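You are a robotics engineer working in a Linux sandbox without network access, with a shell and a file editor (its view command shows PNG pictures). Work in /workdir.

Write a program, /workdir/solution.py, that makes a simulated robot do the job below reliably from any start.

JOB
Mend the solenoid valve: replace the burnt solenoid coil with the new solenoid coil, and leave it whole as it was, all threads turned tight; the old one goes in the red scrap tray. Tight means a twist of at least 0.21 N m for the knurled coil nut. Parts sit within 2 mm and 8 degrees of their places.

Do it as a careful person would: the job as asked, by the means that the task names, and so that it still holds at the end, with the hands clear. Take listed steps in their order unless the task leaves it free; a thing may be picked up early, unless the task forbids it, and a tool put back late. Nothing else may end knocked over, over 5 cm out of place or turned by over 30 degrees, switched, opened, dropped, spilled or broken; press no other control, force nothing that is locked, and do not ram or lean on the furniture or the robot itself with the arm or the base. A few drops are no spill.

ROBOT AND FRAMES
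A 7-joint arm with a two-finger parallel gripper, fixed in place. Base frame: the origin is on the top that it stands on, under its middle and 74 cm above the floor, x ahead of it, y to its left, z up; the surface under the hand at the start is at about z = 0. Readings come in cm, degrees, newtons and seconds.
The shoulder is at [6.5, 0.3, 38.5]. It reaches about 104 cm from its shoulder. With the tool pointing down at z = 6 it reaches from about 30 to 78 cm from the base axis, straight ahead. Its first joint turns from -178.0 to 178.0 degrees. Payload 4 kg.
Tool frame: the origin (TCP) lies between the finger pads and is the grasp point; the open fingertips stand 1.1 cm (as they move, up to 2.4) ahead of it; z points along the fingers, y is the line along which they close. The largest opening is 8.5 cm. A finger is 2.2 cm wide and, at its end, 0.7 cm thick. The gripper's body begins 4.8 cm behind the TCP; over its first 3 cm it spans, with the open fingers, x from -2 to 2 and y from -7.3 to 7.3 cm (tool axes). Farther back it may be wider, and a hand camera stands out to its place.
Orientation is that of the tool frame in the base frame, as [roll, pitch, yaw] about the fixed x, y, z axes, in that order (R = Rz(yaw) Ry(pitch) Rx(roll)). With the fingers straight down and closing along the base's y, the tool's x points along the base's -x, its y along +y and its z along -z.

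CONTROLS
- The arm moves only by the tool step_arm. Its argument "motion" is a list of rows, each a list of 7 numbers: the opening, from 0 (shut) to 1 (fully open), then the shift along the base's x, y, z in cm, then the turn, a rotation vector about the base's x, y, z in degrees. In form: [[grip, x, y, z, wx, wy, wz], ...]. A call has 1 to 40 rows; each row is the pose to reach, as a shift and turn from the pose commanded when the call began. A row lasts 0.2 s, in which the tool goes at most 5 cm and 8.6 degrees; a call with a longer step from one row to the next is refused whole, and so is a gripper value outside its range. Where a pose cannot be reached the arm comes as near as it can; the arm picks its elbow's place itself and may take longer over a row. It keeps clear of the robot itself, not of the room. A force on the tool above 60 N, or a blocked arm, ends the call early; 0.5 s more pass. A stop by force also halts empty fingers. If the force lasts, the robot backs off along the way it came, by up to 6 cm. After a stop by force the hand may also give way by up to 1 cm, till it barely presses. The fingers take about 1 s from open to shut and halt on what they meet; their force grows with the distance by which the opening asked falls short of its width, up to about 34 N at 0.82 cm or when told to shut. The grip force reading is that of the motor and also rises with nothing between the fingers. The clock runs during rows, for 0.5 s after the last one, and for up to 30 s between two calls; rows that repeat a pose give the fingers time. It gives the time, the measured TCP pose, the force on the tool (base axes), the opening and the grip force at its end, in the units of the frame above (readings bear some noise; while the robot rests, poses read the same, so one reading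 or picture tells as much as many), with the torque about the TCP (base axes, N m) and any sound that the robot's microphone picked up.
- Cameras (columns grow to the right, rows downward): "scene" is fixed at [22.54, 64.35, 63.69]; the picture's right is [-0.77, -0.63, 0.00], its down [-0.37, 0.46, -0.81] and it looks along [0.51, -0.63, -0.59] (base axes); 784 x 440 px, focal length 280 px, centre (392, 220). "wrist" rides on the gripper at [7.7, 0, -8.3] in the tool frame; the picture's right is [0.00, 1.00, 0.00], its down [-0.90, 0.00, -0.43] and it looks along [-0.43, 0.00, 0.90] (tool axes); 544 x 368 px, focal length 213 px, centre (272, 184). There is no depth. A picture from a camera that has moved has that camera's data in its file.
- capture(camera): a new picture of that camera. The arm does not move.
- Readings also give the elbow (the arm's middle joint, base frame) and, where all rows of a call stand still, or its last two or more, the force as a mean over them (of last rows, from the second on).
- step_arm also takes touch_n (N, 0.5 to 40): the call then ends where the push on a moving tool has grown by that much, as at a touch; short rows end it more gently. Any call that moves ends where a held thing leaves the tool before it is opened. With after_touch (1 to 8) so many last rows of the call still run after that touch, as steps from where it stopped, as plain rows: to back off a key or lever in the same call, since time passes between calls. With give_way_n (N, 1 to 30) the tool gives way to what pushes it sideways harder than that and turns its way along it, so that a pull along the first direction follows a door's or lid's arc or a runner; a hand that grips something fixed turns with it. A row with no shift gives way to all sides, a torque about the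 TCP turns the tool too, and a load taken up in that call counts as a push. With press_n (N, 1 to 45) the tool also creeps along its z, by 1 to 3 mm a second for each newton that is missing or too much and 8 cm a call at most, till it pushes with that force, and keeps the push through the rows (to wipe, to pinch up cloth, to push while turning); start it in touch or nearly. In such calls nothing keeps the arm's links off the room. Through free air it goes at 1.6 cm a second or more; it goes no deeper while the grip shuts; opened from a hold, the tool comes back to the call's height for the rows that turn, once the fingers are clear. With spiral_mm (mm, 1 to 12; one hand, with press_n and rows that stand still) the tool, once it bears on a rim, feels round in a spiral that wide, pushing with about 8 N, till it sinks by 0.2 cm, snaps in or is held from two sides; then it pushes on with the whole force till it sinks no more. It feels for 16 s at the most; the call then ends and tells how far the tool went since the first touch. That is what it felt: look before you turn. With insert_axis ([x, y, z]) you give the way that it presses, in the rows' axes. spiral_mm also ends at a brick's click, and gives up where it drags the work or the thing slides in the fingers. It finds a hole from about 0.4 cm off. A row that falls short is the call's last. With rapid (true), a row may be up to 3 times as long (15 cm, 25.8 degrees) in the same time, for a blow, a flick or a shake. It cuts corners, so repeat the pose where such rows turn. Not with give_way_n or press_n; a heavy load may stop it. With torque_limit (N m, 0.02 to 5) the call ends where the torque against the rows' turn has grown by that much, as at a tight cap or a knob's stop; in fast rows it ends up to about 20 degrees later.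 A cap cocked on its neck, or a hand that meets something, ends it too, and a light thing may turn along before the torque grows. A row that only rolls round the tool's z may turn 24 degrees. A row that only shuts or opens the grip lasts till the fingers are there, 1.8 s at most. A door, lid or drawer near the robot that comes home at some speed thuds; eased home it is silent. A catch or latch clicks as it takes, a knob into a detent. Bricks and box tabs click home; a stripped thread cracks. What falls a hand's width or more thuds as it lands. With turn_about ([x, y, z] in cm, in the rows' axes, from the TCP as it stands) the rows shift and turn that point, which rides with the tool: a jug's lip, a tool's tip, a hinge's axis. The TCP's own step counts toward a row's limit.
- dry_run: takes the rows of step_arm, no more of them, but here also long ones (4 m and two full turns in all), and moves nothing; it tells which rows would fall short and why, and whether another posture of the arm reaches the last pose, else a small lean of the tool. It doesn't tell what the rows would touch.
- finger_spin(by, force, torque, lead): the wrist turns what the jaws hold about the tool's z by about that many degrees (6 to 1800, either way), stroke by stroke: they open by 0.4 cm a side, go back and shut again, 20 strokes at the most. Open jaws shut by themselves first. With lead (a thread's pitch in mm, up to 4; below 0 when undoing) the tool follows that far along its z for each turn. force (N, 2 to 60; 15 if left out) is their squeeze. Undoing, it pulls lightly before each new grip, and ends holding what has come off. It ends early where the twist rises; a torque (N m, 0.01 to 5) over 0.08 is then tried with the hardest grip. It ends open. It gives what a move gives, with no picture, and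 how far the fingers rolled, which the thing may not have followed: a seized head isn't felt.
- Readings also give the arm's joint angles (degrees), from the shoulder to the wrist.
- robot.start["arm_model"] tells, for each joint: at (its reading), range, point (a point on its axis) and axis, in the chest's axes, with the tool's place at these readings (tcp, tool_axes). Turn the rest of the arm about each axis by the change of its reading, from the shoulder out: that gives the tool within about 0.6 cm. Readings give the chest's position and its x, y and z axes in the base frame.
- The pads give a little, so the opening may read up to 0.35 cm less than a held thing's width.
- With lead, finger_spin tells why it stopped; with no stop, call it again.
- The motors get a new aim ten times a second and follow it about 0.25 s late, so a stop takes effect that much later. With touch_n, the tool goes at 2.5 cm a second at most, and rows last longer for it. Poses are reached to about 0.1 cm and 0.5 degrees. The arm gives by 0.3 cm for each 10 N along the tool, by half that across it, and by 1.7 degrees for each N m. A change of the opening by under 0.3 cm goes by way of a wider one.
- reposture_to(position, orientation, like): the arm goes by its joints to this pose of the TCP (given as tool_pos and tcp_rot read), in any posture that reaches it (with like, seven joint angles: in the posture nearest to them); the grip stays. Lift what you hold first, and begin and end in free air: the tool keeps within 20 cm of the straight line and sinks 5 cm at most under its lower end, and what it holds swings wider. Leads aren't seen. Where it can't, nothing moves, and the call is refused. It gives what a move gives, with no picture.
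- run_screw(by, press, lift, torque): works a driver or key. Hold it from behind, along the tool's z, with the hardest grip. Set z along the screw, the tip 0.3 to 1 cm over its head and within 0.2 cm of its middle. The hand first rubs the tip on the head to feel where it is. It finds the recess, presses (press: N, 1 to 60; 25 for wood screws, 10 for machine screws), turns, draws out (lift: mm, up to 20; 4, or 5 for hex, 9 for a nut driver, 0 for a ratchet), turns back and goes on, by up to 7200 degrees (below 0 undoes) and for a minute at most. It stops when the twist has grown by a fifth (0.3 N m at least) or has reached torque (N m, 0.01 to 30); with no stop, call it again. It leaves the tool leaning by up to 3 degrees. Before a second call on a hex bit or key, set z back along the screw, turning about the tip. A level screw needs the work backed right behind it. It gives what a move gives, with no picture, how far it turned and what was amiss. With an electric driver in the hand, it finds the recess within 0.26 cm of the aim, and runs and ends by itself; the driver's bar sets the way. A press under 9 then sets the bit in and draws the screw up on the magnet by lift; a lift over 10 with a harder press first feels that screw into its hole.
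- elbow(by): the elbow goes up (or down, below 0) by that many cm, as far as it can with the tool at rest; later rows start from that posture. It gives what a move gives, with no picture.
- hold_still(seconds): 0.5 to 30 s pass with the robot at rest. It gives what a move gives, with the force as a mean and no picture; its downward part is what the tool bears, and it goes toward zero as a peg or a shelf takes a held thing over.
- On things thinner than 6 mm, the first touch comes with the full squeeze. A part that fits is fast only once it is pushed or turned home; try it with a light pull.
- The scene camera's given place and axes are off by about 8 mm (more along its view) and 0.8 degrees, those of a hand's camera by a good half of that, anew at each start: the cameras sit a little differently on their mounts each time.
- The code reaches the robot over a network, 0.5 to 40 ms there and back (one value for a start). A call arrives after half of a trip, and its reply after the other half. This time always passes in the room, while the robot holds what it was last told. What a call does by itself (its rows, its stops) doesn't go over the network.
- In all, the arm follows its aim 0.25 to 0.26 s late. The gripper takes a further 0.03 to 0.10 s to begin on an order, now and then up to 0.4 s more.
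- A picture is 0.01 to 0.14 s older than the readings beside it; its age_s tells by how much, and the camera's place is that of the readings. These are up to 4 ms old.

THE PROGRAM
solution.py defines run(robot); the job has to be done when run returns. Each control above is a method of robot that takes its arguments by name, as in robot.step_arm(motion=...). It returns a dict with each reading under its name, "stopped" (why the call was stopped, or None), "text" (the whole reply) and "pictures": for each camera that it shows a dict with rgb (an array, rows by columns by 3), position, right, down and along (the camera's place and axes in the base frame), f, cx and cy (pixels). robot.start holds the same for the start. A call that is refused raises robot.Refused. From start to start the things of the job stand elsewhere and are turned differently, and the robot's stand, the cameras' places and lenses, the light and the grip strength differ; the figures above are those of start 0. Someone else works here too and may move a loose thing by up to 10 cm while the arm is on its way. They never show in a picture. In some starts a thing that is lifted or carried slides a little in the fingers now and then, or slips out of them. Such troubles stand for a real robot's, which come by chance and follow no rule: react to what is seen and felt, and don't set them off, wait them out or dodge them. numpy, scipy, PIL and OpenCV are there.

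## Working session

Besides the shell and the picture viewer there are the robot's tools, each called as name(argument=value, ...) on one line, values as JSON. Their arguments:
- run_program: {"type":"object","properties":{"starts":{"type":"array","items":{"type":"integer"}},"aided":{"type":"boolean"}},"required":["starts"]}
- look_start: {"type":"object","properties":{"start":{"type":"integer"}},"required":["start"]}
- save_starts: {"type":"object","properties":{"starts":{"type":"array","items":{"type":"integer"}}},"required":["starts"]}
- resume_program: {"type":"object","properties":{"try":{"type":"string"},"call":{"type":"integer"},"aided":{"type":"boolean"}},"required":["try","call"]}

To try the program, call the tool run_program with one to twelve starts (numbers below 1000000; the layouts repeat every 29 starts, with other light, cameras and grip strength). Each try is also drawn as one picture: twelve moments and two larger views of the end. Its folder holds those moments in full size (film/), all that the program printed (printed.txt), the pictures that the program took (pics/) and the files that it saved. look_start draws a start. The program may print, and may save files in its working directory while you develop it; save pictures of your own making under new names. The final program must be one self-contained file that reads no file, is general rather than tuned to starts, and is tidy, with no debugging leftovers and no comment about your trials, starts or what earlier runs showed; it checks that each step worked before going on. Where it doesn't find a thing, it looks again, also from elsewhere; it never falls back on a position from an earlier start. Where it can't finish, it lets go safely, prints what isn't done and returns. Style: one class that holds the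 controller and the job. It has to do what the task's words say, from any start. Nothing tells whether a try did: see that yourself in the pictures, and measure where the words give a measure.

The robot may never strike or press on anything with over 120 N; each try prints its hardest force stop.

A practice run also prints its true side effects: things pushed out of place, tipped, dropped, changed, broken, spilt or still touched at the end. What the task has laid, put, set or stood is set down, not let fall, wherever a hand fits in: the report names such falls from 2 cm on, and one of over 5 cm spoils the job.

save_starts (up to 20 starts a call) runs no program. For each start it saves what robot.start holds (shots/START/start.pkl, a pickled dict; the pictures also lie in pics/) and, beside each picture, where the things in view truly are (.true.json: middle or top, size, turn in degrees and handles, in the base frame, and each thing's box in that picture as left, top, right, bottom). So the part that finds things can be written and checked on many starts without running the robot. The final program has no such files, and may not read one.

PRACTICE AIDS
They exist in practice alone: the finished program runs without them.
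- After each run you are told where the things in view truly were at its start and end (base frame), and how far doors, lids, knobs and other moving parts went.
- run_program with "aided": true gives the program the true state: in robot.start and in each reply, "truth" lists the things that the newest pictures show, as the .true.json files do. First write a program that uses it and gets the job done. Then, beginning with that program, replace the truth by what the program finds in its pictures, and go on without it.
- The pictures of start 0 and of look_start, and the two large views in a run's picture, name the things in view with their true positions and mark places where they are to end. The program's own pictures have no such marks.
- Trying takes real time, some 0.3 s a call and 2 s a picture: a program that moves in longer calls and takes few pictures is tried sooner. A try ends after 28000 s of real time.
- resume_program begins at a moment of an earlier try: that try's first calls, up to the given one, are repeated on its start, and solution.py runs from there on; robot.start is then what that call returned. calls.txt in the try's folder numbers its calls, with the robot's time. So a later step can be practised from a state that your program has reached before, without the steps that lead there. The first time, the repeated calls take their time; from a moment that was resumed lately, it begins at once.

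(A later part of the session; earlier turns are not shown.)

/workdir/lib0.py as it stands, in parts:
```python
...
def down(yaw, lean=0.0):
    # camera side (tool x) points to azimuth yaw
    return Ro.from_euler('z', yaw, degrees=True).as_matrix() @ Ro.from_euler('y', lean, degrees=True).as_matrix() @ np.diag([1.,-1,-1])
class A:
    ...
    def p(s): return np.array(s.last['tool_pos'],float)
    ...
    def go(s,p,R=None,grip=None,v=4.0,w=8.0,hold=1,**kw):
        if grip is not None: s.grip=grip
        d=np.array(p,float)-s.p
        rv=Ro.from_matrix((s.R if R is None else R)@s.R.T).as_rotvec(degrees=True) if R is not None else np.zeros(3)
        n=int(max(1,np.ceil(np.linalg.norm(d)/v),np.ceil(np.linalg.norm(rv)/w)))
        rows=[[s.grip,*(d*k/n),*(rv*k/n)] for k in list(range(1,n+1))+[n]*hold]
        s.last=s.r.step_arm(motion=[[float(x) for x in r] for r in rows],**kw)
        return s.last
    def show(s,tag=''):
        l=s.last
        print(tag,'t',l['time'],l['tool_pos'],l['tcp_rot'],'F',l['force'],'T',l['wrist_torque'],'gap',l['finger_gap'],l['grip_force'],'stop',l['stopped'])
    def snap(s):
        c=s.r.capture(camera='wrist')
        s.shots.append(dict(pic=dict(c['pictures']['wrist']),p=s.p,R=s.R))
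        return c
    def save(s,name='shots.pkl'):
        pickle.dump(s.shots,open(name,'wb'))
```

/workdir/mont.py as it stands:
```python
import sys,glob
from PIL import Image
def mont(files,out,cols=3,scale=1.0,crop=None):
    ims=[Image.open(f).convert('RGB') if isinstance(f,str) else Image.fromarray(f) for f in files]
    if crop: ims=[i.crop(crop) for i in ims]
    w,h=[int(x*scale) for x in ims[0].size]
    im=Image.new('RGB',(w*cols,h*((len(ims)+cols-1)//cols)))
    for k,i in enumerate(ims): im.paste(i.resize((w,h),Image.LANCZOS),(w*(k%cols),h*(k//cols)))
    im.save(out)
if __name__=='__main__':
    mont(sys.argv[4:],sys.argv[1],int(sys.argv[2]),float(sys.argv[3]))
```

```bash
cd /workdir; cat runs/004_start4/calls.txt; cat lib0.py > solution.py; cat >> solution.py <<'EOF'
def tr(a,name):
    c=a.snap()
    for t in c.get('truth',[]):
        if name in t['name']: print('   ',t['name'],t['centre'],t['yaw'],t['tilt'],t['foot_top_z'])
def run(robot):
    a=A(robot); a.last=robot.hold_still(seconds=0.5)
    nut=np.array([52.3,-15.56,0]); az=-135
    a.grip=0.52
    for k in range(6):
        a.go(nut+[0,0,a.p[2]-0.04],down(az)); a.show()
        a.last=robot.finger_spin(by=-360,force=25,lead=-1.5); a.show(); print({k:v for k,v in a.last.items() if k not in('truth','text','pictures')}); 
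        tr(a,'nut')
        if a.last['finger_gap']<3.1: break
    print(a.last['text'])
    a.grip=0
    a.go(a.p+[0,0,4],v=1); a.show(); tr(a,'nut')
    robot.capture(camera='scene')
    a.save()
EOF
```

```text
1 1.9 s step_arm
2 3.3 s step_arm
3 4.6 s step_arm
4 5.5 s step_arm
5 5.5 s capture
6 33.9 s finger_spin
7 33.9 s capture
8 74.4 s finger_spin
9 74.4 s capture
10 115.6 s finger_spin
11 115.6 s capture
12 156.5 s finger_spin
13 156.5 s capture
14 158.1 s step_arm
15 158.1 s capture
16 158.1 s capture
```

resume_program(try="004_start4", call=12, aided=true)

```text
start 4: the program ran to its end; ended at 232 s after 10 calls; force stops 0; side effects: wm nut is still touched; picture: runs/005_start4/film.png
truly, at the start (base frame, cm): solenoid coil middle [43.3, -1.5, 2.2], turned 29.0 degrees; coil spacer middle [52.3, -15.6, 10.3], turned -45.0 degrees; solenoid coil middle [52.0, -15.9, 12.8], turned -45.0 degrees; knurled coil nut middle [52.3, -15.6, 15.8], turned -45.0 degrees; burnt solenoid coil middle [52.0, -15.9, 7.7], turned -45.0 degrees; red scrap tray top [73.5, -32.5, 0.4], turned -45.0 degrees; scrap tray middle [73.5, -32.5, 1.5], turned -45.0 degrees
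truly, at the end (base frame, cm): solenoid coil middle [43.3, -1.5, 2.2], turned 29.0 degrees; coil spacer middle [52.3, -15.6, 10.3], turned -45.0 degrees; solenoid coil middle [52.0, -15.9, 12.9], turned -45.0 degrees; knurled coil nut middle [52.5, -15.6, 21.2], turned -94.0 degrees; burnt solenoid coil middle [52.0, -15.9, 7.7], turned -45.0 degrees; red scrap tray top [73.5, -32.5, 0.4], turned -45.0 degrees; leaflet middle [68.5, 4.3, 13.3], turned -52.0 degrees; scrap tray middle [73.5, -32.5, 1.5], turned -45.0 degrees
 t 163.1 [52.31, -15.65, 18.4] [179.8, 0.1, -144.6] F [0.3, -0.2, -0.1] T [-0.03, -0.01, -0.01] gap 4.49 0.0 stop None
 t 213.1 [52.34, -15.54, 18.54] [-179.9, 0.2, 34.9] F [0.1, 0.6, 0.2] T [0.02, -0.01, 0.01] gap 4.4 0.1 stop None
{'stopped': None, 'time': 213.1, 'tool_pos': [52.34, -15.54, 18.54], 'tcp_rot': [-179.9, 0.2, 34.9], 'force': [0.1, 0.6, 0.2], 'mean force': [0.0, 0.06, 0.06], 'wrist_torque': [0.02, -0.01, 0.01], 'finger_gap': 4.4, 'grip_force': 0.1, 'joint angles': [-36.7, 42.8, -29.3, 94.3, 25.8, 50.0, 31.9], 'elbow': [28.54, -17.32, 69.82], 'chest position': [-0.01, 0.0, 38.48], 'chest axes': [[1.0, 0.0, 0.0], [0.0, 1.0, 0.0], [0.0, 0.0, 1.0]], 'fingers rolled': -360.0, 'strokes': 4}
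    knurled coil nut [52.3, -15.6, 16.6] -44.0 0 [15.7, 17.4]
 t 218.3 [52.29, -15.55, 18.53] [-179.9, 0.2, -134.8] F [-0.2, -0.9, 0.4] T [0.01, 0.02, -0.02] gap 4.4 0.1 stop None
 t 230.5 [52.32, -15.58, 19.21] [-180.0, 0.1, 174.9] F [0.6, -0.5, -1.2] T [-0.02, -0.02, 0.0] gap 3.04 39.6 stop it has come off its thread and is still held
{'stopped': 'it has come off its thread and is still held', 'time': 230.5, 'tool_pos': [52.32, -15.58, 19.21], 'tcp_rot': [-180.0, 0.1, 174.9], 'force': [0.6, -0.5, -1.2], 'wrist_torque': [-0.02, -0.02, 0.0], 'finger_gap': 3.04, 'grip_force': 39.6, 'joint angles': [-51.1, 53.2, -58.5, 93.8, 50.2, 62.7, 152.9], 'elbow': [26.24, -26.79, 63.97], 'chest position': [-0.01, 0.0, 38.48], 'chest axes': [[1.0, 0.0, 0.0], [0.0, 1.0, 0.0], [0.0, 0.0, 1.0]], 'fingers rolled': -310.0, 'strokes': 2}
    knurled coil nut [52.3, -15.6, 17.2] -94.0 0 [16.4, 18.1]
time: 230.5
tool_pos: [52.32, -15.58, 19.21]
tcp_rot: [-180.0, 0.1, 174.9]
force: [0.6, -0.5, -1.2]
wrist_torque: [-0.02, -0.02, 0.0]
finger_gap: 3.04
grip_force: 39.6
joint angles: [-51.1, 53.2, -58.5, 93.8, 50.2, 62.7, 152.9]
elbow: [26.24, -26.79, 63.97]
chest position: [-0.01, 0.0, 38.48]
chest axes: [[1.0, 0.0, 0.0], [0.0, 1.0, 0.0], [0.0, 0.0, 1.0]]
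fingers rolled: -310.0
strokes: 2
stopped: it has come off its thread and is still held
 t 232.0 [52.43, -15.6, 23.22] [-180.0, 0.1, 174.9] F [-0.7, 0.8, -1.1] T [0.0, -0.01, -0.02] gap 3.04 40.1 stop None
    knurled coil nut [52.5, -15.6, 21.2] -94.0 0 [20.4, 22.1]
```

View /workdir/runs/005_start4/film.png

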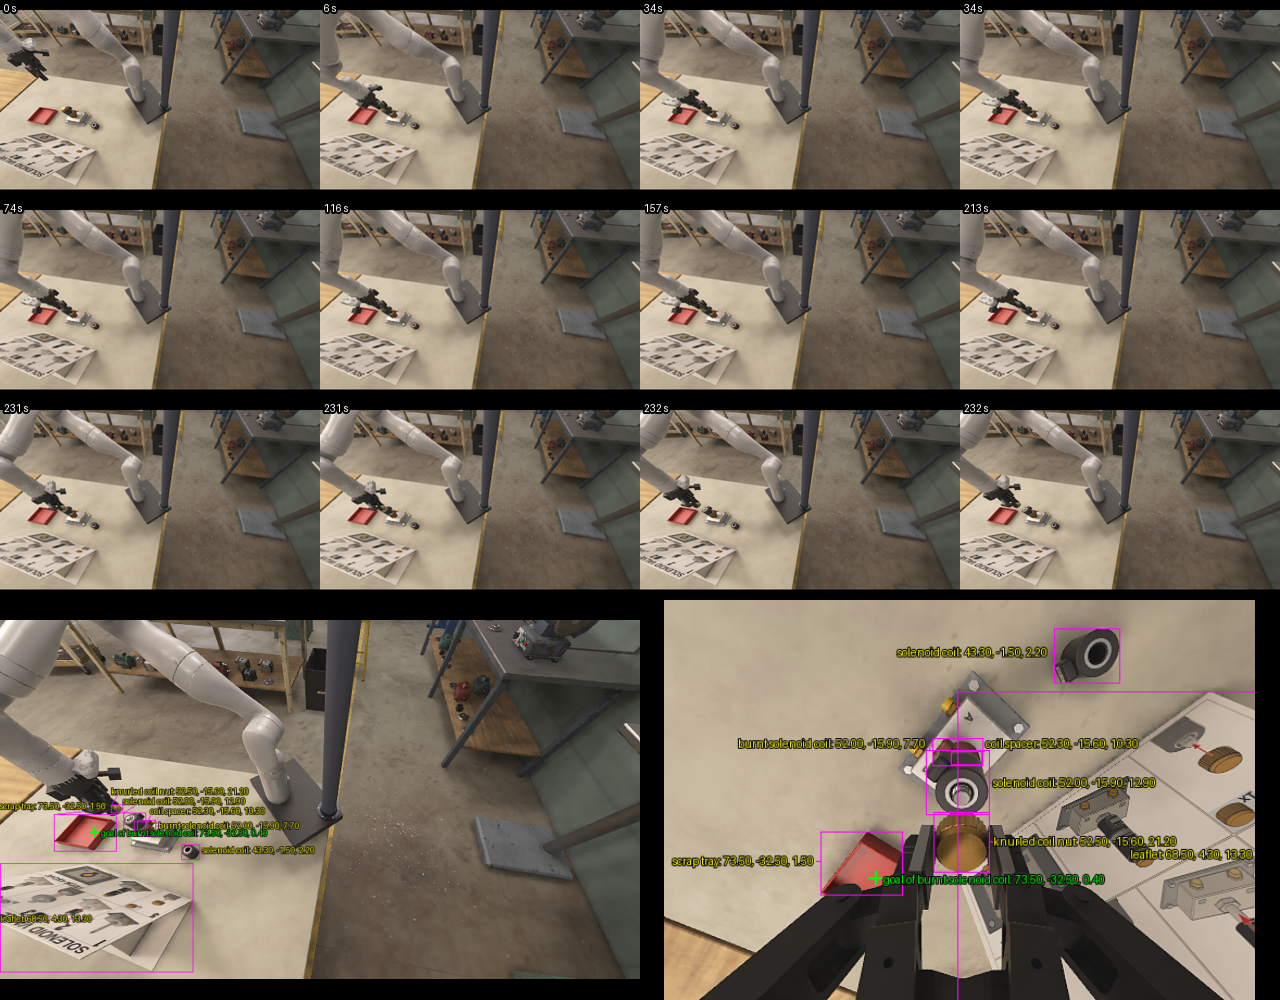

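```bash
cd /workdir; cat runs/005_start4/calls.txt | tail -12; cat >> lib0.py <<'EOF'
def tr(a,name=''):
    c=a.snap()
    for t in c.get('truth',[]):
        if name in t['name'] and 'tilt' in t and 'leaf' not in t['name'] and 'tray' not in t['name']: print('   ',t['name'],t['centre'],t['yaw'],t['tilt'],t['foot_top_z'])
EOF
cat lib0.py > solution.py; cat >> solution.py <<'EOF'
def run(robot):
    a=A(robot); a.last=robot.hold_still(seconds=0.5)
    o=np.array([52.3,-15.56,0]); az=-135; D=down(az)
    Rv=Ro.from_euler('z',-45,degrees=True).as_matrix()
    L=lambda x,y,z: o+Rv@[x,y,z]
    a.grip=0
    def park(x,y,z,g):
        a.go(L(x,y,a.p[2]),D); a.go(L(x,y,z+1.5),D); a.show(); tr(a)
        a.go(L(x,y,z-0.6),D,v=0.3,touch_n=3); a.show('touch')
        a.go(a.p,None,grip=g,hold=3); a.go(L(x,y,z+5),D); tr(a); a.go(L(x,y,22),D)
    def take(z,g):
        a.go(L(0,0,21),D,grip=g); a.go(L(0,0,20),D); tr(a); a.go(L(0,0,z),D,v=2); a.go(L(0,0,z),D); a.show('at')
        a.go(a.p,None,grip=0,hold=4); a.show('grip'); tr(a)
        a.go(a.p+[0,0,23-z],None,v=1); a.show('up'); tr(a)
    park(-9,-14,2.6,0.55)
    take(14.5,0.7); park(0,-14,3.8,0.7)
    take(12.15,0.7); park(9,-14,2.35,0.7)
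    a.go(L(0,0,20),D); tr(a); a.go(L(0,0,13),D,v=2); a.go(L(0,0,13),D); tr(a)
    a.go(L(0,0,9.5),D,v=0.2,touch_n=3); a.show('palm'); tr(a)
    robot.capture(camera='scene')
    a.go(a.p+[0,0,0.3],None); a.go(a.p,None,grip=0,hold=4); a.show('grip'); 
    a.go(a.p+[0,0,13],None,v=1); a.show('up'); tr(a)
    a.save()
EOF
```

```text
11 115.6 s capture
12 156.5 s finger_spin
13 157.5 s hold_still
14 163.1 s step_arm
15 213.1 s finger_spin
16 213.1 s capture
17 218.3 s step_arm
18 230.5 s finger_spin
19 230.5 s capture
20 232.0 s step_arm
21 232.0 s capture
22 232.1 s capture
```

resume_program(try="005_start4", call=20, aided=true)

```text
start 4: the program crashed; ended at 236 s after 5 calls; force stops 0; side effects: wm nut is still touched; picture: runs/006_start4/film.png
truly, at the start (base frame, cm): solenoid coil middle [43.3, -1.5, 2.2], turned 29.0 degrees; coil spacer middle [52.3, -15.6, 10.3], turned -45.0 degrees; solenoid coil middle [52.0, -15.9, 12.8], turned -45.0 degrees; knurled coil nut middle [52.3, -15.6, 15.8], turned -45.0 degrees; burnt solenoid coil middle [52.0, -15.9, 7.7], turned -45.0 degrees; red scrap tray top [73.5, -32.5, 0.4], turned -45.0 degrees; scrap tray middle [73.5, -32.5, 1.5], turned -45.0 degrees
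truly, at the end (base frame, cm): solenoid coil middle [43.3, -1.5, 2.2], turned 29.0 degrees; coil spacer middle [52.3, -15.6, 10.3], turned -45.0 degrees; solenoid coil middle [52.0, -15.9, 12.9], turned -45.0 degrees; knurled coil nut middle [36.0, -19.0, 15.5], turned -44.0 degrees; burnt solenoid coil middle [52.0, -15.9, 7.7], turned -45.0 degrees; red scrap tray top [73.5, -32.5, 0.4], turned -45.0 degrees; leaflet middle [68.5, 4.3, 13.3], turned -52.0 degrees; scrap tray middle [73.5, -32.5, 1.5], turned -45.0 degrees
 t 236.3 [35.97, -19.02, 17.47] [-179.8, 0.0, -135.2] F [-0.3, -0.2, -1.1] T [0.0, 0.02, 0.01] gap 3.0 39.8 stop None
    solenoid coil [43.3, -1.5, 2.2] 29.0 0 [0.0, 4.3]
    coil spacer [52.3, -15.6, 10.3] -45.0 0 [9.8, 10.7]
    solenoid coil [52.0, -15.9, 12.9] -45.0 0 [10.7, 15.0]
    knurled coil nut [36.0, -19.0, 15.5] -44.0 0 [14.7, 16.4]
    burnt solenoid coil [52.0, -15.9, 7.7] -45.0 0 [5.5, 9.8]
Traceback (most recent call last):
  File "solution.py", line 49, in run
    park(-9,-14,2.6,0.55)
    ~~~~^^^^^^^^^^^^^^^^^
  File "solution.py", line 43, in park
    a.go(L(x,y,z-0.6),D,v=0.3,touch_n=3); a.show('touch')
    ~~~~^^^^^^^^^^^^^^^^^^^^^^^^^^^^^^^^
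  File "solution.py", line 20, in go
    s.last=s.r.step_arm(motion=[[float(x) for x in r] for r in rows],**kw)
           ~~~~~~~~~~~~^^^^^^^^^^^^^^^^^^^^^^^^^^^^^^^^^^^^^^^^^^^^^^^^^^^
Refused: the rows must be a list of 1 to 40 entries
```

```bash
cd /workdir; cat lib0.py > solution.py; cat >> solution.py <<'EOF'
def run(robot):
    a=A(robot); a.last=robot.hold_still(seconds=0.5)
    o=np.array([52.3,-15.56,0]); az=-135; D=down(az)
    Rv=Ro.from_euler('z',-45,degrees=True).as_matrix()
    L=lambda x,y,z: o+Rv@[x,y,z]
    a.grip=0
    a.go(L(-9,-14,a.p[2]),D); print(a.last['text'])
    print(robot.dry_run(motion=[[0,0,0,-19,0,0,0]]))
    a.go(L(-9,-14,4.1),D); print(a.last['text'])
    a.go(L(-9,-14,23),D)
    a.last=robot.reposture_to(position=list(map(float,a.p)),orientation=[180,0,az],like=[-30,20,0,100,0,60,-100]); print(a.last['text'])
    a.go(L(-9,-14,4.1),D); print(a.last['text'])
EOF
```

```text
(no output)
```

resume_program(try="005_start4", call=20, aided=true)

```text
start 4: the program crashed; ended at 237 s after 6 calls; force stops 0; side effects: wm nut is still touched; picture: runs/007_start4/film.png
truly, at the start (base frame, cm): solenoid coil middle [43.3, -1.5, 2.2], turned 29.0 degrees; coil spacer middle [52.3, -15.6, 10.3], turned -45.0 degrees; solenoid coil middle [52.0, -15.9, 12.8], turned -45.0 degrees; knurled coil nut middle [52.3, -15.6, 15.8], turned -45.0 degrees; burnt solenoid coil middle [52.0, -15.9, 7.7], turned -45.0 degrees; red scrap tray top [73.5, -32.5, 0.4], turned -45.0 degrees; scrap tray middle [73.5, -32.5, 1.5], turned -45.0 degrees
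truly, at the end (base frame, cm): solenoid coil middle [43.3, -1.5, 2.2], turned 29.0 degrees; coil spacer middle [52.3, -15.6, 10.3], turned -45.0 degrees; solenoid coil middle [52.0, -15.9, 12.9], turned -45.0 degrees; knurled coil nut middle [36.0, -19.1, 21.1], turned -44.0 degrees; burnt solenoid coil middle [52.0, -15.9, 7.7], turned -45.0 degrees; red scrap tray top [73.5, -32.5, 0.4], turned -45.0 degrees; leaflet middle [68.5, 4.3, 13.3], turned -52.0 degrees
and 0.0 degrees; another posture of the arm reaches the last pose)', 'would fall short': 'row 1 (row 1: joint 6, 7 at its end (1 is at the shoulder); short by 11.9 cm and 0.0 degrees; another posture of the arm reaches the last pose)', 'truth': [{'name': 'solenoid coil', 'centre': [43.3, -1.5, 2.2], 'size': [4.2, 5.2, 4.3], 'yaw': 29.0, 'tilt': 0, 'foot_top_z': [0.0, 4.3]}, {'name': 'coil spacer', 'centre': [52.3, -15.6, 10.3], 'size': [4.2, 4.2, 0.9], 'yaw': -45.0, 'tilt': 0, 'foot_top_z': [9.8, 10.7]}, {'name': 'solenoid coil', 'centre': [52.0, -15.9, 12.9], 'size': [4.2, 5.2, 4.3], 'yaw': -45.0, 'tilt': 0, 'foot_top_z': [10.7, 15.0]}, {'name': 'knurled coil nut', 'centre': [35.9, -19.0, 21.2], 'size': [3.0, 3.0, 1.7], 'yaw': -44.0, 'tilt': 0, 'foot_top_z': [20.4, 22.1]}, {'name': 'burnt solenoid coil', 'centre': [52.0, -15.9, 7.7], 'size': [4.2, 5.2, 4.3], 'yaw': -45.0, 'tilt': 0, 'foot_top_z': [5.5, 9.8]}, {'name': 'red scrap tray', 'top': [73.5, -32.5, 0.4], 'size': [12.8, 10.8], 'yaw': -45.0}, {'name': 'leaflet', 'centre': [68.5, 4.3, 13.3], 'size': [42.0, 19.3, 26.5], 'yaw': -52.0, 'tilt': 0, 'foot_top_z': [0.0, 26.5]}], 'pictures': {}}
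time: 236.3
tool_pos: [35.94, -19.06, 17.54]
tcp_rot: [-179.6, -0.3, -135.0]
force: [-0.3, -0.2, -1.0]
wrist_torque: [0.0, 0.02, 0.01]
finger_gap: 3.0
grip_force: 39.8
joint angles: [-71.0, 97.5, -117.3, 120.9, 82.5, 117.6, 175.2]
elbow: [18.25, -39.94, 33.72]
out of reach, approached as far as the arm can: row 2 (row 2: joint 6, 7 at its end (1 is at the shoulder); short by 1.9 cm and 0.0 degrees)
joints allow a turn about the tool's z of: [360.0, 0.0]
chest position: [-0.01, 0.0, 38.48]
chest axes: [[1.0, 0.0, 0.0], [0.0, 1.0, 0.0], [0.0, 0.0, 1.0]]
Traceback (most recent call last):
  File "solution.py", line 45, in run
    a.last=robot.reposture_to(position=list(map(float,a.p)),orientation=[180,0,az],like=[-30,20,0,100,0,60,-100]); print(a.last['text'])
           ~~~~~~~~~~~~~~~~~~^^^^^^^^^^^^^^^^^^^^^^^^^^^^^^^^^^^^^^^^^^^^^^^^^^^^^^^^^^^^^^^^^^^^^^^^^^^^^^^^^^^^
Refused: it found no way there; nothing moved
```

```bash
cd /workdir; cat > lib0.py <<'EOF'
import numpy as np, pickle, time
from scipy.spatial.transform import Rotation as Ro
np.set_printoptions(precision=3, suppress=True, linewidth=200)
def wrap(a): return (a+180)%360-180
def bearing(p): return np.degrees(np.arctan2(p[1],p[0]))
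def down(yaw, lean=(0,0)):
    return Ro.from_rotvec([lean[0],lean[1],0],degrees=True).as_matrix() @ Ro.from_euler('z', yaw, degrees=True).as_matrix() @ np.diag([1.,-1,-1])
def split(R):
    z=-R[:,2]; ax=np.cross([0,0,1],z); s=np.linalg.norm(ax); lean=ax/max(s,1e-9)*np.degrees(np.arctan2(s,z[2]))
    x=Ro.from_rotvec(-lean,degrees=True).apply(R[:,0]); return bearing(x),lean[:2]
class A:
    def __init__(s, robot):
        s.r=robot; s.last=robot.start; s.grip=1.0; s.shots=[]; s.t0=time.time()
    @property
    def p(s): return np.array(s.last['tool_pos'],float)
    @property
    def R(s): return Ro.from_euler('xyz', s.last['tcp_rot'], degrees=True).as_matrix()
    @property
    def az(s): return split(s.R)[0]
    def rel(s):
        r=wrap(s.az-bearing(s.p)); j=s.last['joint angles'][6]
        return r+360*np.round((j-r)/360)
    def step(s,rows,**kw):
        s.last=s.r.step_arm(motion=[[float(x) for x in r] for r in rows],**kw); return s.last
    def go(s,p,az=None,lean=(0,0),grip=None,v=4.0,w=8.0,hold=2,**kw):
        if grip is not None: s.grip=grip
        p=np.array(p,float); d=p-s.p; a0,l0=split(s.R); R0=s.R
        if az is None: da=0; dl=np.zeros(2)
        else:
            da=wrap(az-bearing(p))-s.rel()+wrap(bearing(p)-bearing(s.p)); dl=np.array(lean)-l0
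        n=int(max(1,np.ceil(np.linalg.norm(d)/v),np.ceil((abs(da)+np.linalg.norm(dl))/w)))
        n=min(n,40-hold)
        rows=[[s.grip,*(d*k/n),*Ro.from_matrix(down(a0+da*k/n,l0+dl*k/n)@R0.T).as_rotvec(degrees=True)] for k in list(range(1,n+1))+[n]*hold]
        return s.step(rows,**kw)
    def jaw(s,g,n=2):
        s.grip=g; return s.step([[g,0,0,0,0,0,0]]*n)
    def roll(s,by,dz=0,w=20,hold=1,**kw):
        n=int(np.ceil(abs(by)/w))
        return s.step([[s.grip,0,0,dz*k/n,0,0,by*k/n] for k in list(range(1,n+1))+[n]*hold],**kw)
    def show(s,tag=''):
        l=s.last
        print(tag,'t',l['time'],l['tool_pos'],l['tcp_rot'],'F',l.get('mean force',l['force']),'T',l['wrist_torque'],'gap',l['finger_gap'],l['grip_force'],'q',[round(x) for x in l['joint angles']],l['stopped'] or '',{k:v for k,v in l.items() if k not in KEYS} or '')
    def snap(s):
        c=s.r.capture(camera='wrist')
        s.shots.append(dict(pic=dict(c['pictures']['wrist']),p=s.p,R=s.R,truth=c.get('truth'),gap=s.last['finger_gap']))
        return c
    def save(s,name='shots.pkl'):
        pickle.dump(s.shots,open(name,'wb')); print('real',time.time()-s.t0)
KEYS=['stopped', 'text', 'time', 'tool_pos', 'tcp_rot', 'force','mean force', 'wrist_torque', 'finger_gap', 'grip_force', 'joint angles', 'elbow', "joints allow a turn about the tool's z of", 'chest position', 'chest axes', 'truth', 'pictures']
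def tr(a,name=''):
    c=a.snap()
    for t in c.get('truth',[]):
        if name in t['name'] and 'tilt' in t and 'leaf' not in t['name'] and 'tray' not in t['name']: print('   ',t['name'],t['centre'],t['yaw'],t['tilt'],t['foot_top_z'])
EOF
cat lib0.py > solution.py; cat >> solution.py <<'EOF'
def run(robot):
    a=A(robot)
    o=np.array([52.3,-15.56,0]); az=-135; b=bearing(o)
    a.last=robot.reposture_to(position=[52.3,-15.56,38],orientation=[180,0,az],like=[b,25,0,80,0,75,wrap(az-b)]); a.show('rep')
    a.go(o+[0,0,21],az,grip=0.55); a.show()
    for k in range(3): a.last=robot.hold_still(seconds=0.5); a.show()
    a.go(o+[0,0,21],b-110); a.show()
    a.go(o+[0,0,17.6],b-110,v=1.5); a.show()
    a.go(o+[0,0,17.6],b-110); a.show()
    a.jaw(0); a.show('shut')
    for k in range(5): a.roll(2,w=1); a.show('  crack')
    for k in range(10):
        by=220 if k else 210
        a.roll(by,dz=by/360*0.15); a.show('turn')
        a.step([[0,0,0,0.1*j,0,0,0] for j in (1,2,3,3,3,3)]); a.show(' pull')
        if a.last['mean force'][2]>-4: break
        a.step([[0,0,0,-0.3,0,0,0]]*2); a.jaw(0.47); a.show(' open')
        a.roll(-220); a.jaw(0); a.show(' shut')
    tr(a,'nut')
    a.go(a.p+[0,0,4],v=1); a.show(); tr(a,'nut')
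    a.save()
EOF
```

```text
(no output)
```

run_program(starts=[0], aided=true)

```text
start 0: the program ran to its end; ended at 60 s after 31 calls; force stops 0; side effects: none; picture: runs/008_start0/film.png
truly, at the start (base frame, cm): solenoid coil middle [53.4, -3.5, 2.2], turned 136.0 degrees; coil spacer middle [52.3, -15.6, 10.3], turned -45.0 degrees; solenoid coil middle [52.0, -15.9, 12.8], turned -45.0 degrees; knurled coil nut middle [52.3, -15.6, 15.8], turned -45.0 degrees; burnt solenoid coil middle [52.0, -15.9, 7.7], turned -45.0 degrees; red scrap tray top [73.5, -32.5, 0.4], turned -45.0 degrees; leaflet middle [70.3, 6.7, 13.3], turned -53.0 degrees
truly, at the end (base frame, cm): solenoid coil middle [53.4, -3.5, 2.2], turned 136.0 degrees; coil spacer middle [52.3, -15.6, 10.3], turned -45.0 degrees; solenoid coil middle [52.0, -15.9, 12.9], turned -45.0 degrees; knurled coil nut middle [52.3, -15.6, 16.1], turned -101.0 degrees; burnt solenoid coil middle [52.0, -15.9, 7.7], turned -45.0 degrees; red scrap tray top [73.5, -32.5, 0.4], turned -45.0 degrees; leaflet middle [70.3, 6.7, 13.3], turned -53.0 degrees; scrap tray middle [73.5, -32.5, 1.5], turned -45.0 degrees
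 0.4, -123.1] F [0.9, -1.4, -0.5] T [0.01, -0.05, -0.11] gap 2.93 33.9 q [-20, 39, -2, 96, 1, 44, -105]  
  crack t 27.3 [52.27, -15.64, 17.63] [-179.8, 0.4, -121.1] F [2.4, -2.2, -0.7] T [-0.05, 0.02, -0.11] gap 2.93 34.1 q [-20, 39, -2, 96, 2, 44, -103]  
  crack t 28.4 [52.28, -15.64, 17.63] [-179.8, 0.4, -118.9] F [2.1, -2.6, 0.4] T [0.01, 0.06, -0.11] gap 2.93 33.6 q [-21, 39, -3, 96, 2, 44, -102]  
  crack t 29.5 [52.28, -15.64, 17.64] [-179.8, 0.4, -116.9] F [1.8, -2.7, 0.9] T [-0.01, 0.01, -0.07] gap 2.93 34.0 q [-21, 40, -3, 96, 2, 44, -100]  
turn t 33.1 [52.31, -15.46, 17.74] [180.0, 0.2, 93.4] F [-0.5, 2.6, -0.6] T [-0.06, -0.11, 0.03] gap 2.93 34.1 q [-56, 69, -80, 94, 70, 79, 59]  
 pull t 34.9 [52.31, -15.47, 17.74] [179.9, 0.2, 93.3] F [3.44, 1.77, -6.93] T [-0.02, -0.17, -0.01] gap 2.93 32.8 q [-56, 69, -80, 94, 70, 79, 59]  
 open t 36.9 [52.27, -15.56, 17.73] [179.9, 0.2, 93.3] F [0.32, 0.17, -0.05] T [0.0, 0.02, 0.0] gap 4.0 0.0 q [-56, 69, -80, 94, 70, 79, 59]  
 shut t 41.5 [52.29, -15.6, 17.76] [-179.8, 0.0, -126.8] F [1.11, -0.62, -0.19] T [0.0, -0.03, -0.01] gap 2.96 33.7 q [18, 55, 66, 98, -55, 66, -63]  
turn t 45.0 [52.3, -15.49, 17.83] [179.8, 0.2, 93.6] F [1.9, 2.0, -2.0] T [0.02, -0.13, 0.03] gap 2.96 34.3 q [-51, 55, -59, 95, 53, 62, 69]  
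 pull t 46.7 [52.3, -15.5, 17.84] [179.8, 0.2, 93.5] F [3.31, 0.32, -5.8] T [0.01, -0.15, 0.02] gap 2.96 34.3 q [-51, 55, -59, 95, 53, 62, 69]  
 open t 48.7 [52.25, -15.55, 17.84] [-179.8, 0.5, 93.4] F [0.5, 0.12, -0.12] T [0.04, 0.01, 0.01] gap 4.0 0.1 q [-51, 55, -59, 94, 53, 62, 69]  
 shut t 53.5 [52.31, -15.55, 17.97] [-179.7, 0.2, -126.8] F [1.45, -1.13, 0.05] T [0.02, 0.01, -0.01] gap 2.95 33.4 q [14, 50, 56, 98, -48, 60, -68]  
turn t 57.0 [52.33, -15.57, 18.07] [179.9, 0.1, 93.5] F [0.8, 1.6, 1.5] T [-0.02, -0.06, 0.03] gap 2.95 34.2 q [-52, 56, -61, 94, 54, 63, 69]  
 pull t 58.8 [52.33, -15.57, 18.07] [179.9, 0.0, 93.5] F [4.42, 2.25, -2.31] T [0.04, -0.08, 0.01] gap 2.95 34.1 q [-52, 56, -61, 94, 54, 63, 69]  
    knurled coil nut [52.3, -15.6, 16.1] -109.0 0 [15.3, 17.0]
 t 60.2 [52.1, -15.66, 21.62] [-179.9, 0.2, 93.2] F [-0.3, -0.3, 1.0] T [-0.02, 0.01, 0.0] gap 0.01 26.5 q [-53, 53, -63, 93, 50, 67, 71] stopped in row 5: the held thing left the tool; the commanded pose is now the measured one {'stopped in row 5': 'the held thing left the tool; the commanded pose is now the measured one'}
    knurled coil nut [52.3, -15.6, 16.1] -101.0 0 [15.3, 17.0]
real 61.81314492225647
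```

```bash
cd /workdir; cat runs/008_start0/printed.txt | head -24
```

```text
rep t 13.6 [52.25, -15.58, 37.96] [-179.8, -0.1, -135.1] F [0.7, -0.7, 0.5] T [0.0, 0.01, 0.01] gap 8.53 0.0 q [-16, 26, 4, 78, -1, 76, -115]  
 t 15.6 [52.49, -15.39, 21.17] [179.8, 0.0, -135.1] F [0.15, -0.19, -0.58] T [0.04, 0.01, 0.0] gap 4.71 0.0 q [-17, 36, 3, 94, -2, 50, -115]  
 t 16.6 [52.5, -15.39, 21.2] [179.8, 0.1, -135.1] F [-0.11, -0.12, -0.02] T [0.01, -0.01, 0.02] gap 4.71 0.1 q [-17, 36, 3, 94, -2, 50, -115]  
 t 17.6 [52.49, -15.39, 21.19] [179.8, 0.1, -135.1] F [-0.16, 0.28, -0.18] T [0.01, 0.03, 0.0] gap 4.71 0.0 q [-17, 36, 3, 94, -2, 50, -115]  
 t 18.6 [52.49, -15.39, 21.19] [179.8, 0.0, -135.1] F [0.06, -0.06, -0.12] T [-0.02, 0.01, 0.04] gap 4.71 0.0 q [-17, 36, 3, 94, -2, 50, -115]  
 t 19.9 [52.26, -15.7, 21.01] [179.8, 0.0, -126.4] F [-0.07, -0.21, -0.19] T [-0.02, -0.03, 0.01] gap 4.71 0.0 q [-19, 36, 0, 94, -1, 50, -107]  
 t 21.4 [52.27, -15.51, 17.4] [-179.9, -0.1, -126.4] F [0.21, -0.17, -0.3] T [-0.01, 0.0, 0.01] gap 4.71 0.0 q [-19, 40, 0, 96, 1, 44, -108]  
 t 22.6 [52.27, -15.53, 17.64] [-179.8, 0.2, -126.7] F [-0.23, 0.2, 0.1] T [-0.01, -0.01, -0.01] gap 4.71 0.1 q [-19, 39, -1, 96, 0, 44, -108]  
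shut t 23.9 [52.31, -15.56, 17.65] [-179.7, 0.2, -126.7] F [0.62, -0.49, -0.17] T [-0.03, -0.02, 0.03] gap 2.97 33.6 q [-19, 39, -1, 96, 0, 44, -108]  
  crack t 25.0 [52.28, -15.58, 17.64] [-179.6, 0.3, -125.1] F [2.3, 0.9, 0.0] T [-0.04, -0.12, -0.06] gap 2.97 33.7 q [-20, 39, -1, 96, 1, 44, -107]  
  crack t 26.1 [52.27, -15.63, 17.64] [-179.9, 0.4, -123.1] F [0.9, -1.4, -0.5] T [0.01, -0.05, -0.11] gap 2.93 33.9 q [-20, 39, -2, 96, 1, 44, -105]  
  crack t 27.3 [52.27, -15.64, 17.63] [-179.8, 0.4, -121.1] F [2.4, -2.2, -0.7] T [-0.05, 0.02, -0.11] gap 2.93 34.1 q [-20, 39, -2, 96, 2, 44, -103]  
  crack t 28.4 [52.28, -15.64, 17.63] [-179.8, 0.4, -118.9] F [2.1, -2.6, 0.4] T [0.01, 0.06, -0.11] gap 2.93 33.6 q [-21, 39, -3, 96, 2, 44, -102]  
  crack t 29.5 [52.28, -15.64, 17.64] [-179.8, 0.4, -116.9] F [1.8, -2.7, 0.9] T [-0.01, 0.01, -0.07] gap 2.93 34.0 q [-21, 40, -3, 96, 2, 44, -100]  
turn t 33.1 [52.31, -15.46, 17.74] [180.0, 0.2, 93.4] F [-0.5, 2.6, -0.6] T [-0.06, -0.11, 0.03] gap 2.93 34.1 q [-56, 69, -80, 94, 70, 79, 59]  
 pull t 34.9 [52.31, -15.47, 17.74] [179.9, 0.2, 93.3] F [3.44, 1.77, -6.93] T [-0.02, -0.17, -0.01] gap 2.93 32.8 q [-56, 69, -80, 94, 70, 79, 59]  
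 open t 36.9 [52.27, -15.56, 17.73] [179.9, 0.2, 93.3] F [0.32, 0.17, -0.05] T [0.0, 0.02, 0.0] gap 4.0 0.0 q [-56, 69, -80, 94, 70, 79, 59]  
 shut t 41.5 [52.29, -15.6, 17.76] [-179.8, 0.0, -126.8] F [1.11, -0.62, -0.19] T [0.0, -0.03, -0.01] gap 2.96 33.7 q [18, 55, 66, 98, -55, 66, -63]  
turn t 45.0 [52.3, -15.49, 17.83] [179.8, 0.2, 93.6] F [1.9, 2.0, -2.0] T [0.02, -0.13, 0.03] gap 2.96 34.3 q [-51, 55, -59, 95, 53, 62, 69]  
 pull t 46.7 [52.3, -15.5, 17.84] [179.8, 0.2, 93.5] F [3.31, 0.32, -5.8] T [0.01, -0.15, 0.02] gap 2.96 34.3 q [-51, 55, -59, 95, 53, 62, 69]  
 open t 48.7 [52.25, -15.55, 17.84] [-179.8, 0.5, 93.4] F [0.5, 0.12, -0.12] T [0.04, 0.01, 0.01] gap 4.0 0.1 q [-51, 55, -59, 94, 53, 62, 69]  
 shut t 53.5 [52.31, -15.55, 17.97] [-179.7, 0.2, -126.8] F [1.45, -1.13, 0.05] T [0.02, 0.01, -0.01] gap 2.95 33.4 q [14, 50, 56, 98, -48, 60, -68]  
turn t 57.0 [52.33, -15.57, 18.07] [179.9, 0.1, 93.5] F [0.8, 1.6, 1.5] T [-0.02, -0.06, 0.03] gap 2.95 34.2 q [-52, 56, -61, 94, 54, 63, 69]  
 pull t 58.8 [52.33, -15.57, 18.07] [179.9, 0.0, 93.5] F [4.42, 2.25, -2.31] T [0.04, -0.08, 0.01] gap 2.95 34.1 q [-52, 56, -61, 94, 54, 63, 69]  
```

```bash
cd /workdir; cat lib0.py > solution.py; cat >> solution.py <<'EOF'
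def run(robot):
    a=A(robot); a.last=robot.hold_still(seconds=0.5)
    o=np.array([52.3,-15.56,0]); D=-135
    Rv=Ro.from_euler('z',-45,degrees=True).as_matrix()
    L=lambda x,y,z: o+Rv@[x,y,z]
    a.grip=0
    a.go(L(0,0,23),0); a.show(); a.go(L(0,0,23),D); a.show()
    def park(x,y,z,g):
        a.go(L(x,y,a.p[2]),D); a.go(L(x,y,z+1.5),D); a.show(); tr(a)
        a.go(L(x,y,z-0.6),D,v=0.3,touch_n=3); a.show('touch')
        a.jaw(g); a.go(L(x,y,z+5),D); tr(a); a.go(L(x,y,22),D)
    def take(z,g):
        a.go(L(0,0,20),D,grip=g); tr(a); a.go(L(0,0,z),D,v=2); a.go(L(0,0,z),D); a.show('at')
        a.jaw(0); a.show('grip'); tr(a)
        a.go(a.p+[0,0,23-z],None,v=1); a.show('up'); tr(a)
    park(-9,-14,2.6,0.55)
    take(14.5,0.7); park(0,-14,3.8,0.7)
    take(12.15,0.7); park(9,-14,2.35,0.7)
    a.go(L(0,0,20),D); tr(a); a.go(L(0,0,13),D,v=2); a.go(L(0,0,13),D); tr(a)
    a.go(L(0,0,9.5),D,v=0.2,touch_n=3); a.show('palm'); tr(a)
    robot.capture(camera='scene')
    a.go(a.p+[0,0,0.3],None); a.jaw(0); a.show('grip'); 
    a.go(a.p+[0,0,13],None,v=1); a.show('up'); tr(a)
    a.save()
EOF
```

```text
(no output)
```

resume_program(try="005_start4", call=20, aided=true)

```text
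start 4: the program ran to its end; ended at 305 s after 55 calls; force stops 0; side effects: wm burnt is still touched; picture: runs/009_start4/film.png
truly, at the start (base frame, cm): solenoid coil middle [43.3, -1.5, 2.2], turned 29.0 degrees; coil spacer middle [52.3, -15.6, 10.3], turned -45.0 degrees; solenoid coil middle [52.0, -15.9, 12.8], turned -45.0 degrees; knurled coil nut middle [52.3, -15.6, 15.8], turned -45.0 degrees; burnt solenoid coil middle [52.0, -15.9, 7.7], turned -45.0 degrees; red scrap tray top [73.5, -32.5, 0.4], turned -45.0 degrees; scrap tray middle [73.5, -32.5, 1.5], turned -45.0 degrees
truly, at the end (base frame, cm): solenoid coil middle [43.3, -1.5, 2.2], turned 29.0 degrees; coil spacer middle [48.7, -32.0, 0.5], turned -45.0 degrees; solenoid coil middle [42.1, -25.8, 2.2], turned -45.0 degrees; knurled coil nut middle [36.0, -19.0, 0.9], turned -44.0 degrees; burnt solenoid coil middle [52.0, -16.0, 20.7], turned -45.0 degrees; red scrap tray top [73.5, -32.5, 0.4], turned -45.0 degrees; leaflet middle [68.5, 4.3, 13.3], turned -52.0 degrees; scrap tray middle [73.5, -32.5, 1.5], turned -45.0 degrees
 row 8: the force on the tool changed by as much as was asked; the commanded pose now lies on the row's line, as far along as the tool got {'stopped in row 8': "the force on the tool changed by as much as was asked; the commanded pose now lies on the row's line, as far along as the tool got"}
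    solenoid coil [43.3, -1.5, 2.2] 29.0 0 [0.0, 4.3]
    coil spacer [48.7, -32.0, 0.5] -45.0 0 [0.0, 0.9]
    solenoid coil [42.1, -25.8, 2.2] -45.0 0 [0.0, 4.3]
    knurled coil nut [36.0, -19.0, 0.9] -44.0 0 [0.0, 1.7]
    burnt solenoid coil [52.0, -15.9, 7.7] -45.0 0 [5.5, 9.8]
    solenoid coil [43.3, -1.5, 2.2] 29.0 0 [0.0, 4.3]
    coil spacer [48.7, -32.0, 0.5] -45.0 0 [0.0, 0.9]
    solenoid coil [42.1, -25.8, 2.2] -45.0 0 [0.0, 4.3]
    knurled coil nut [36.0, -19.0, 0.9] -44.0 0 [0.0, 1.7]
    burnt solenoid coil [52.0, -15.9, 7.7] -45.0 0 [5.5, 9.8]
    solenoid coil [43.3, -1.5, 2.2] 29.0 0 [0.0, 4.3]
    coil spacer [48.7, -32.0, 0.5] -45.0 0 [0.0, 0.9]
    solenoid coil [42.1, -25.8, 2.2] -45.0 0 [0.0, 4.3]
    knurled coil nut [36.0, -19.0, 0.9] -44.0 0 [0.0, 1.7]
    burnt solenoid coil [52.0, -15.9, 7.7] -45.0 0 [5.5, 9.8]
palm t 298.8 [52.32, -15.61, 11.12] [-180.0, 0.1, -135.3] F [0.4, 0.6, 0.7] T [-0.02, -0.03, -0.02] gap 5.97 0.0 q [-7, 47, 19, 98, -23, 38, -97] stopped in row 12: the force on the tool changed by as much as was asked; the commanded pose now lies on the row's line, as far along as the tool got {'stopped in row 12': "the force on the tool changed by as much as was asked; the commanded pose now lies on the row's line, as far along as the tool got"}
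    solenoid coil [43.3, -1.5, 2.2] 29.0 0 [0.0, 4.3]
    coil spacer [48.7, -32.0, 0.5] -45.0 0 [0.0, 0.9]
    solenoid coil [42.1, -25.8, 2.2] -45.0 0 [0.0, 4.3]
    knurled coil nut [36.0, -19.0, 0.9] -44.0 0 [0.0, 1.7]
    burnt solenoid coil [52.0, -15.9, 7.7] -45.0 0 [5.5, 9.8]
grip t 301.4 [52.28, -15.61, 11.43] [180.0, 0.1, -135.3] F [-0.22, -0.01, 0.24] T [-0.04, -0.02, -0.02] gap 4.21 39.5 q [-7, 47, 19, 98, -23, 39, -97]  
up t 304.9 [52.31, -15.69, 24.44] [179.9, 0.1, -135.3] F [-0.47, 0.24, -1.99] T [0.0, -0.04, -0.03] gap 4.21 39.1 q [-3, 35, 25, 92, -17, 57, -102]  
    solenoid coil [43.3, -1.5, 2.2] 29.0 0 [0.0, 4.3]
    coil spacer [48.7, -32.0, 0.5] -45.0 0 [0.0, 0.9]
    solenoid coil [42.1, -25.8, 2.2] -45.0 0 [0.0, 4.3]
    knurled coil nut [36.0, -19.0, 0.9] -44.0 0 [0.0, 1.7]
    burnt solenoid coil [52.0, -16.0, 20.7] -45.0 0 [18.5, 22.8]
real 74.58312010765076
```

```bash
cd /workdir; grep -v '^    ' runs/009_start4/printed.txt | cut -c1-220 | head -12; python3 mont.py v/a.png 5 1.2 $(ls runs/009_start4/pics/*wrist.png | tail -n +2); python3 -c "
import glob,mont
f=sorted(glob.glob('runs/009_start4/pics/*wrist.png')); print(len(f)); mont.mont(f[-16:],'v/a.png',4,1.5,(140,80,410,330))"
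```

```text
 t 238.3 [52.22, -15.52, 22.86] [-179.9, 0.0, 0.2] F [0.13, -0.12, -0.74] T [-0.03, -0.01, -0.01] gap 3.0 39.8 q [-30, 36, -17, 93, 12, 53, 8]  
 t 242.7 [52.26, -15.55, 22.98] [179.9, 0.0, -135.0] F [-0.05, 0.07, -0.61] T [0.02, -0.01, 0.01] gap 3.0 39.8 q [-7, 35, 19, 93, -14, 54, -104]  
 t 246.5 [36.26, -19.17, 3.95] [-179.9, -0.1, -135.0] F [0.08, -0.2, -1.64] T [-0.03, 0.02, -0.02] gap 3.0 39.5 q [-29, 49, 4, 124, -24, 8, -79]  
touch t 248.2 [36.04, -18.98, 2.83] [-179.9, -0.1, -135.0] F [1.1, 0.7, 0.4] T [-0.03, 0.03, -0.03] gap 3.0 40.3 q [-30, 51, 3, 124, -25, 6, -78] stopped in row 6: the force on the tool changed by as much as was asked; t
at t 257.3 [52.3, -15.61, 14.46] [179.9, 0.1, -135.2] F [-0.12, 0.32, -0.07] T [0.0, 0.0, 0.04] gap 5.97 0.1 q [-7, 44, 18, 98, -19, 42, -100]  
grip t 258.8 [52.29, -15.6, 14.47] [179.9, 0.1, -135.2] F [-0.33, 0.01, 0.25] T [-0.01, -0.02, 0.02] gap 4.23 38.9 q [-7, 44, 18, 98, -19, 42, -100]  
up t 261.5 [52.38, -15.56, 22.88] [179.8, 0.1, -135.2] F [-0.32, 0.09, -2.0] T [0.01, -0.01, 0.0] gap 4.23 39.0 q [-5, 36, 22, 93, -16, 54, -103]  
 t 265.2 [42.42, -25.37, 5.26] [-179.9, 0.1, -134.9] F [-0.08, -0.36, -2.85] T [-0.02, 0.0, -0.01] gap 4.23 38.6 q [-27, 51, 12, 108, -24, 24, -78]  
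touch t 267.2 [42.35, -25.52, 3.79] [-179.9, 0.1, -134.9] F [-0.8, -0.5, -2.2] T [0.02, -0.02, -0.02] gap 4.23 38.6 q [-27, 53, 12, 108, -25, 22, -77] stopped in row 7: the force on the tool changed by as much as was ask
at t 276.1 [52.31, -15.58, 12.15] [179.9, 0.4, -135.1] F [0.11, 0.07, 0.2] T [0.04, -0.02, 0.01] gap 5.99 0.0 q [-7, 46, 18, 98, -22, 39, -98]  
grip t 277.6 [52.31, -15.58, 12.16] [179.9, 0.4, -135.1] F [0.08, -0.05, 0.28] T [0.0, -0.02, -0.01] gap 4.18 39.2 q [-7, 46, 18, 98, -22, 39, -98]  
up t 280.7 [52.33, -15.77, 23.08] [179.9, 0.4, -135.1] F [-0.28, -0.07, -0.5] T [0.02, -0.01, -0.01] gap 4.18 39.0 q [-4, 36, 23, 93, -17, 54, -101]  
16
```

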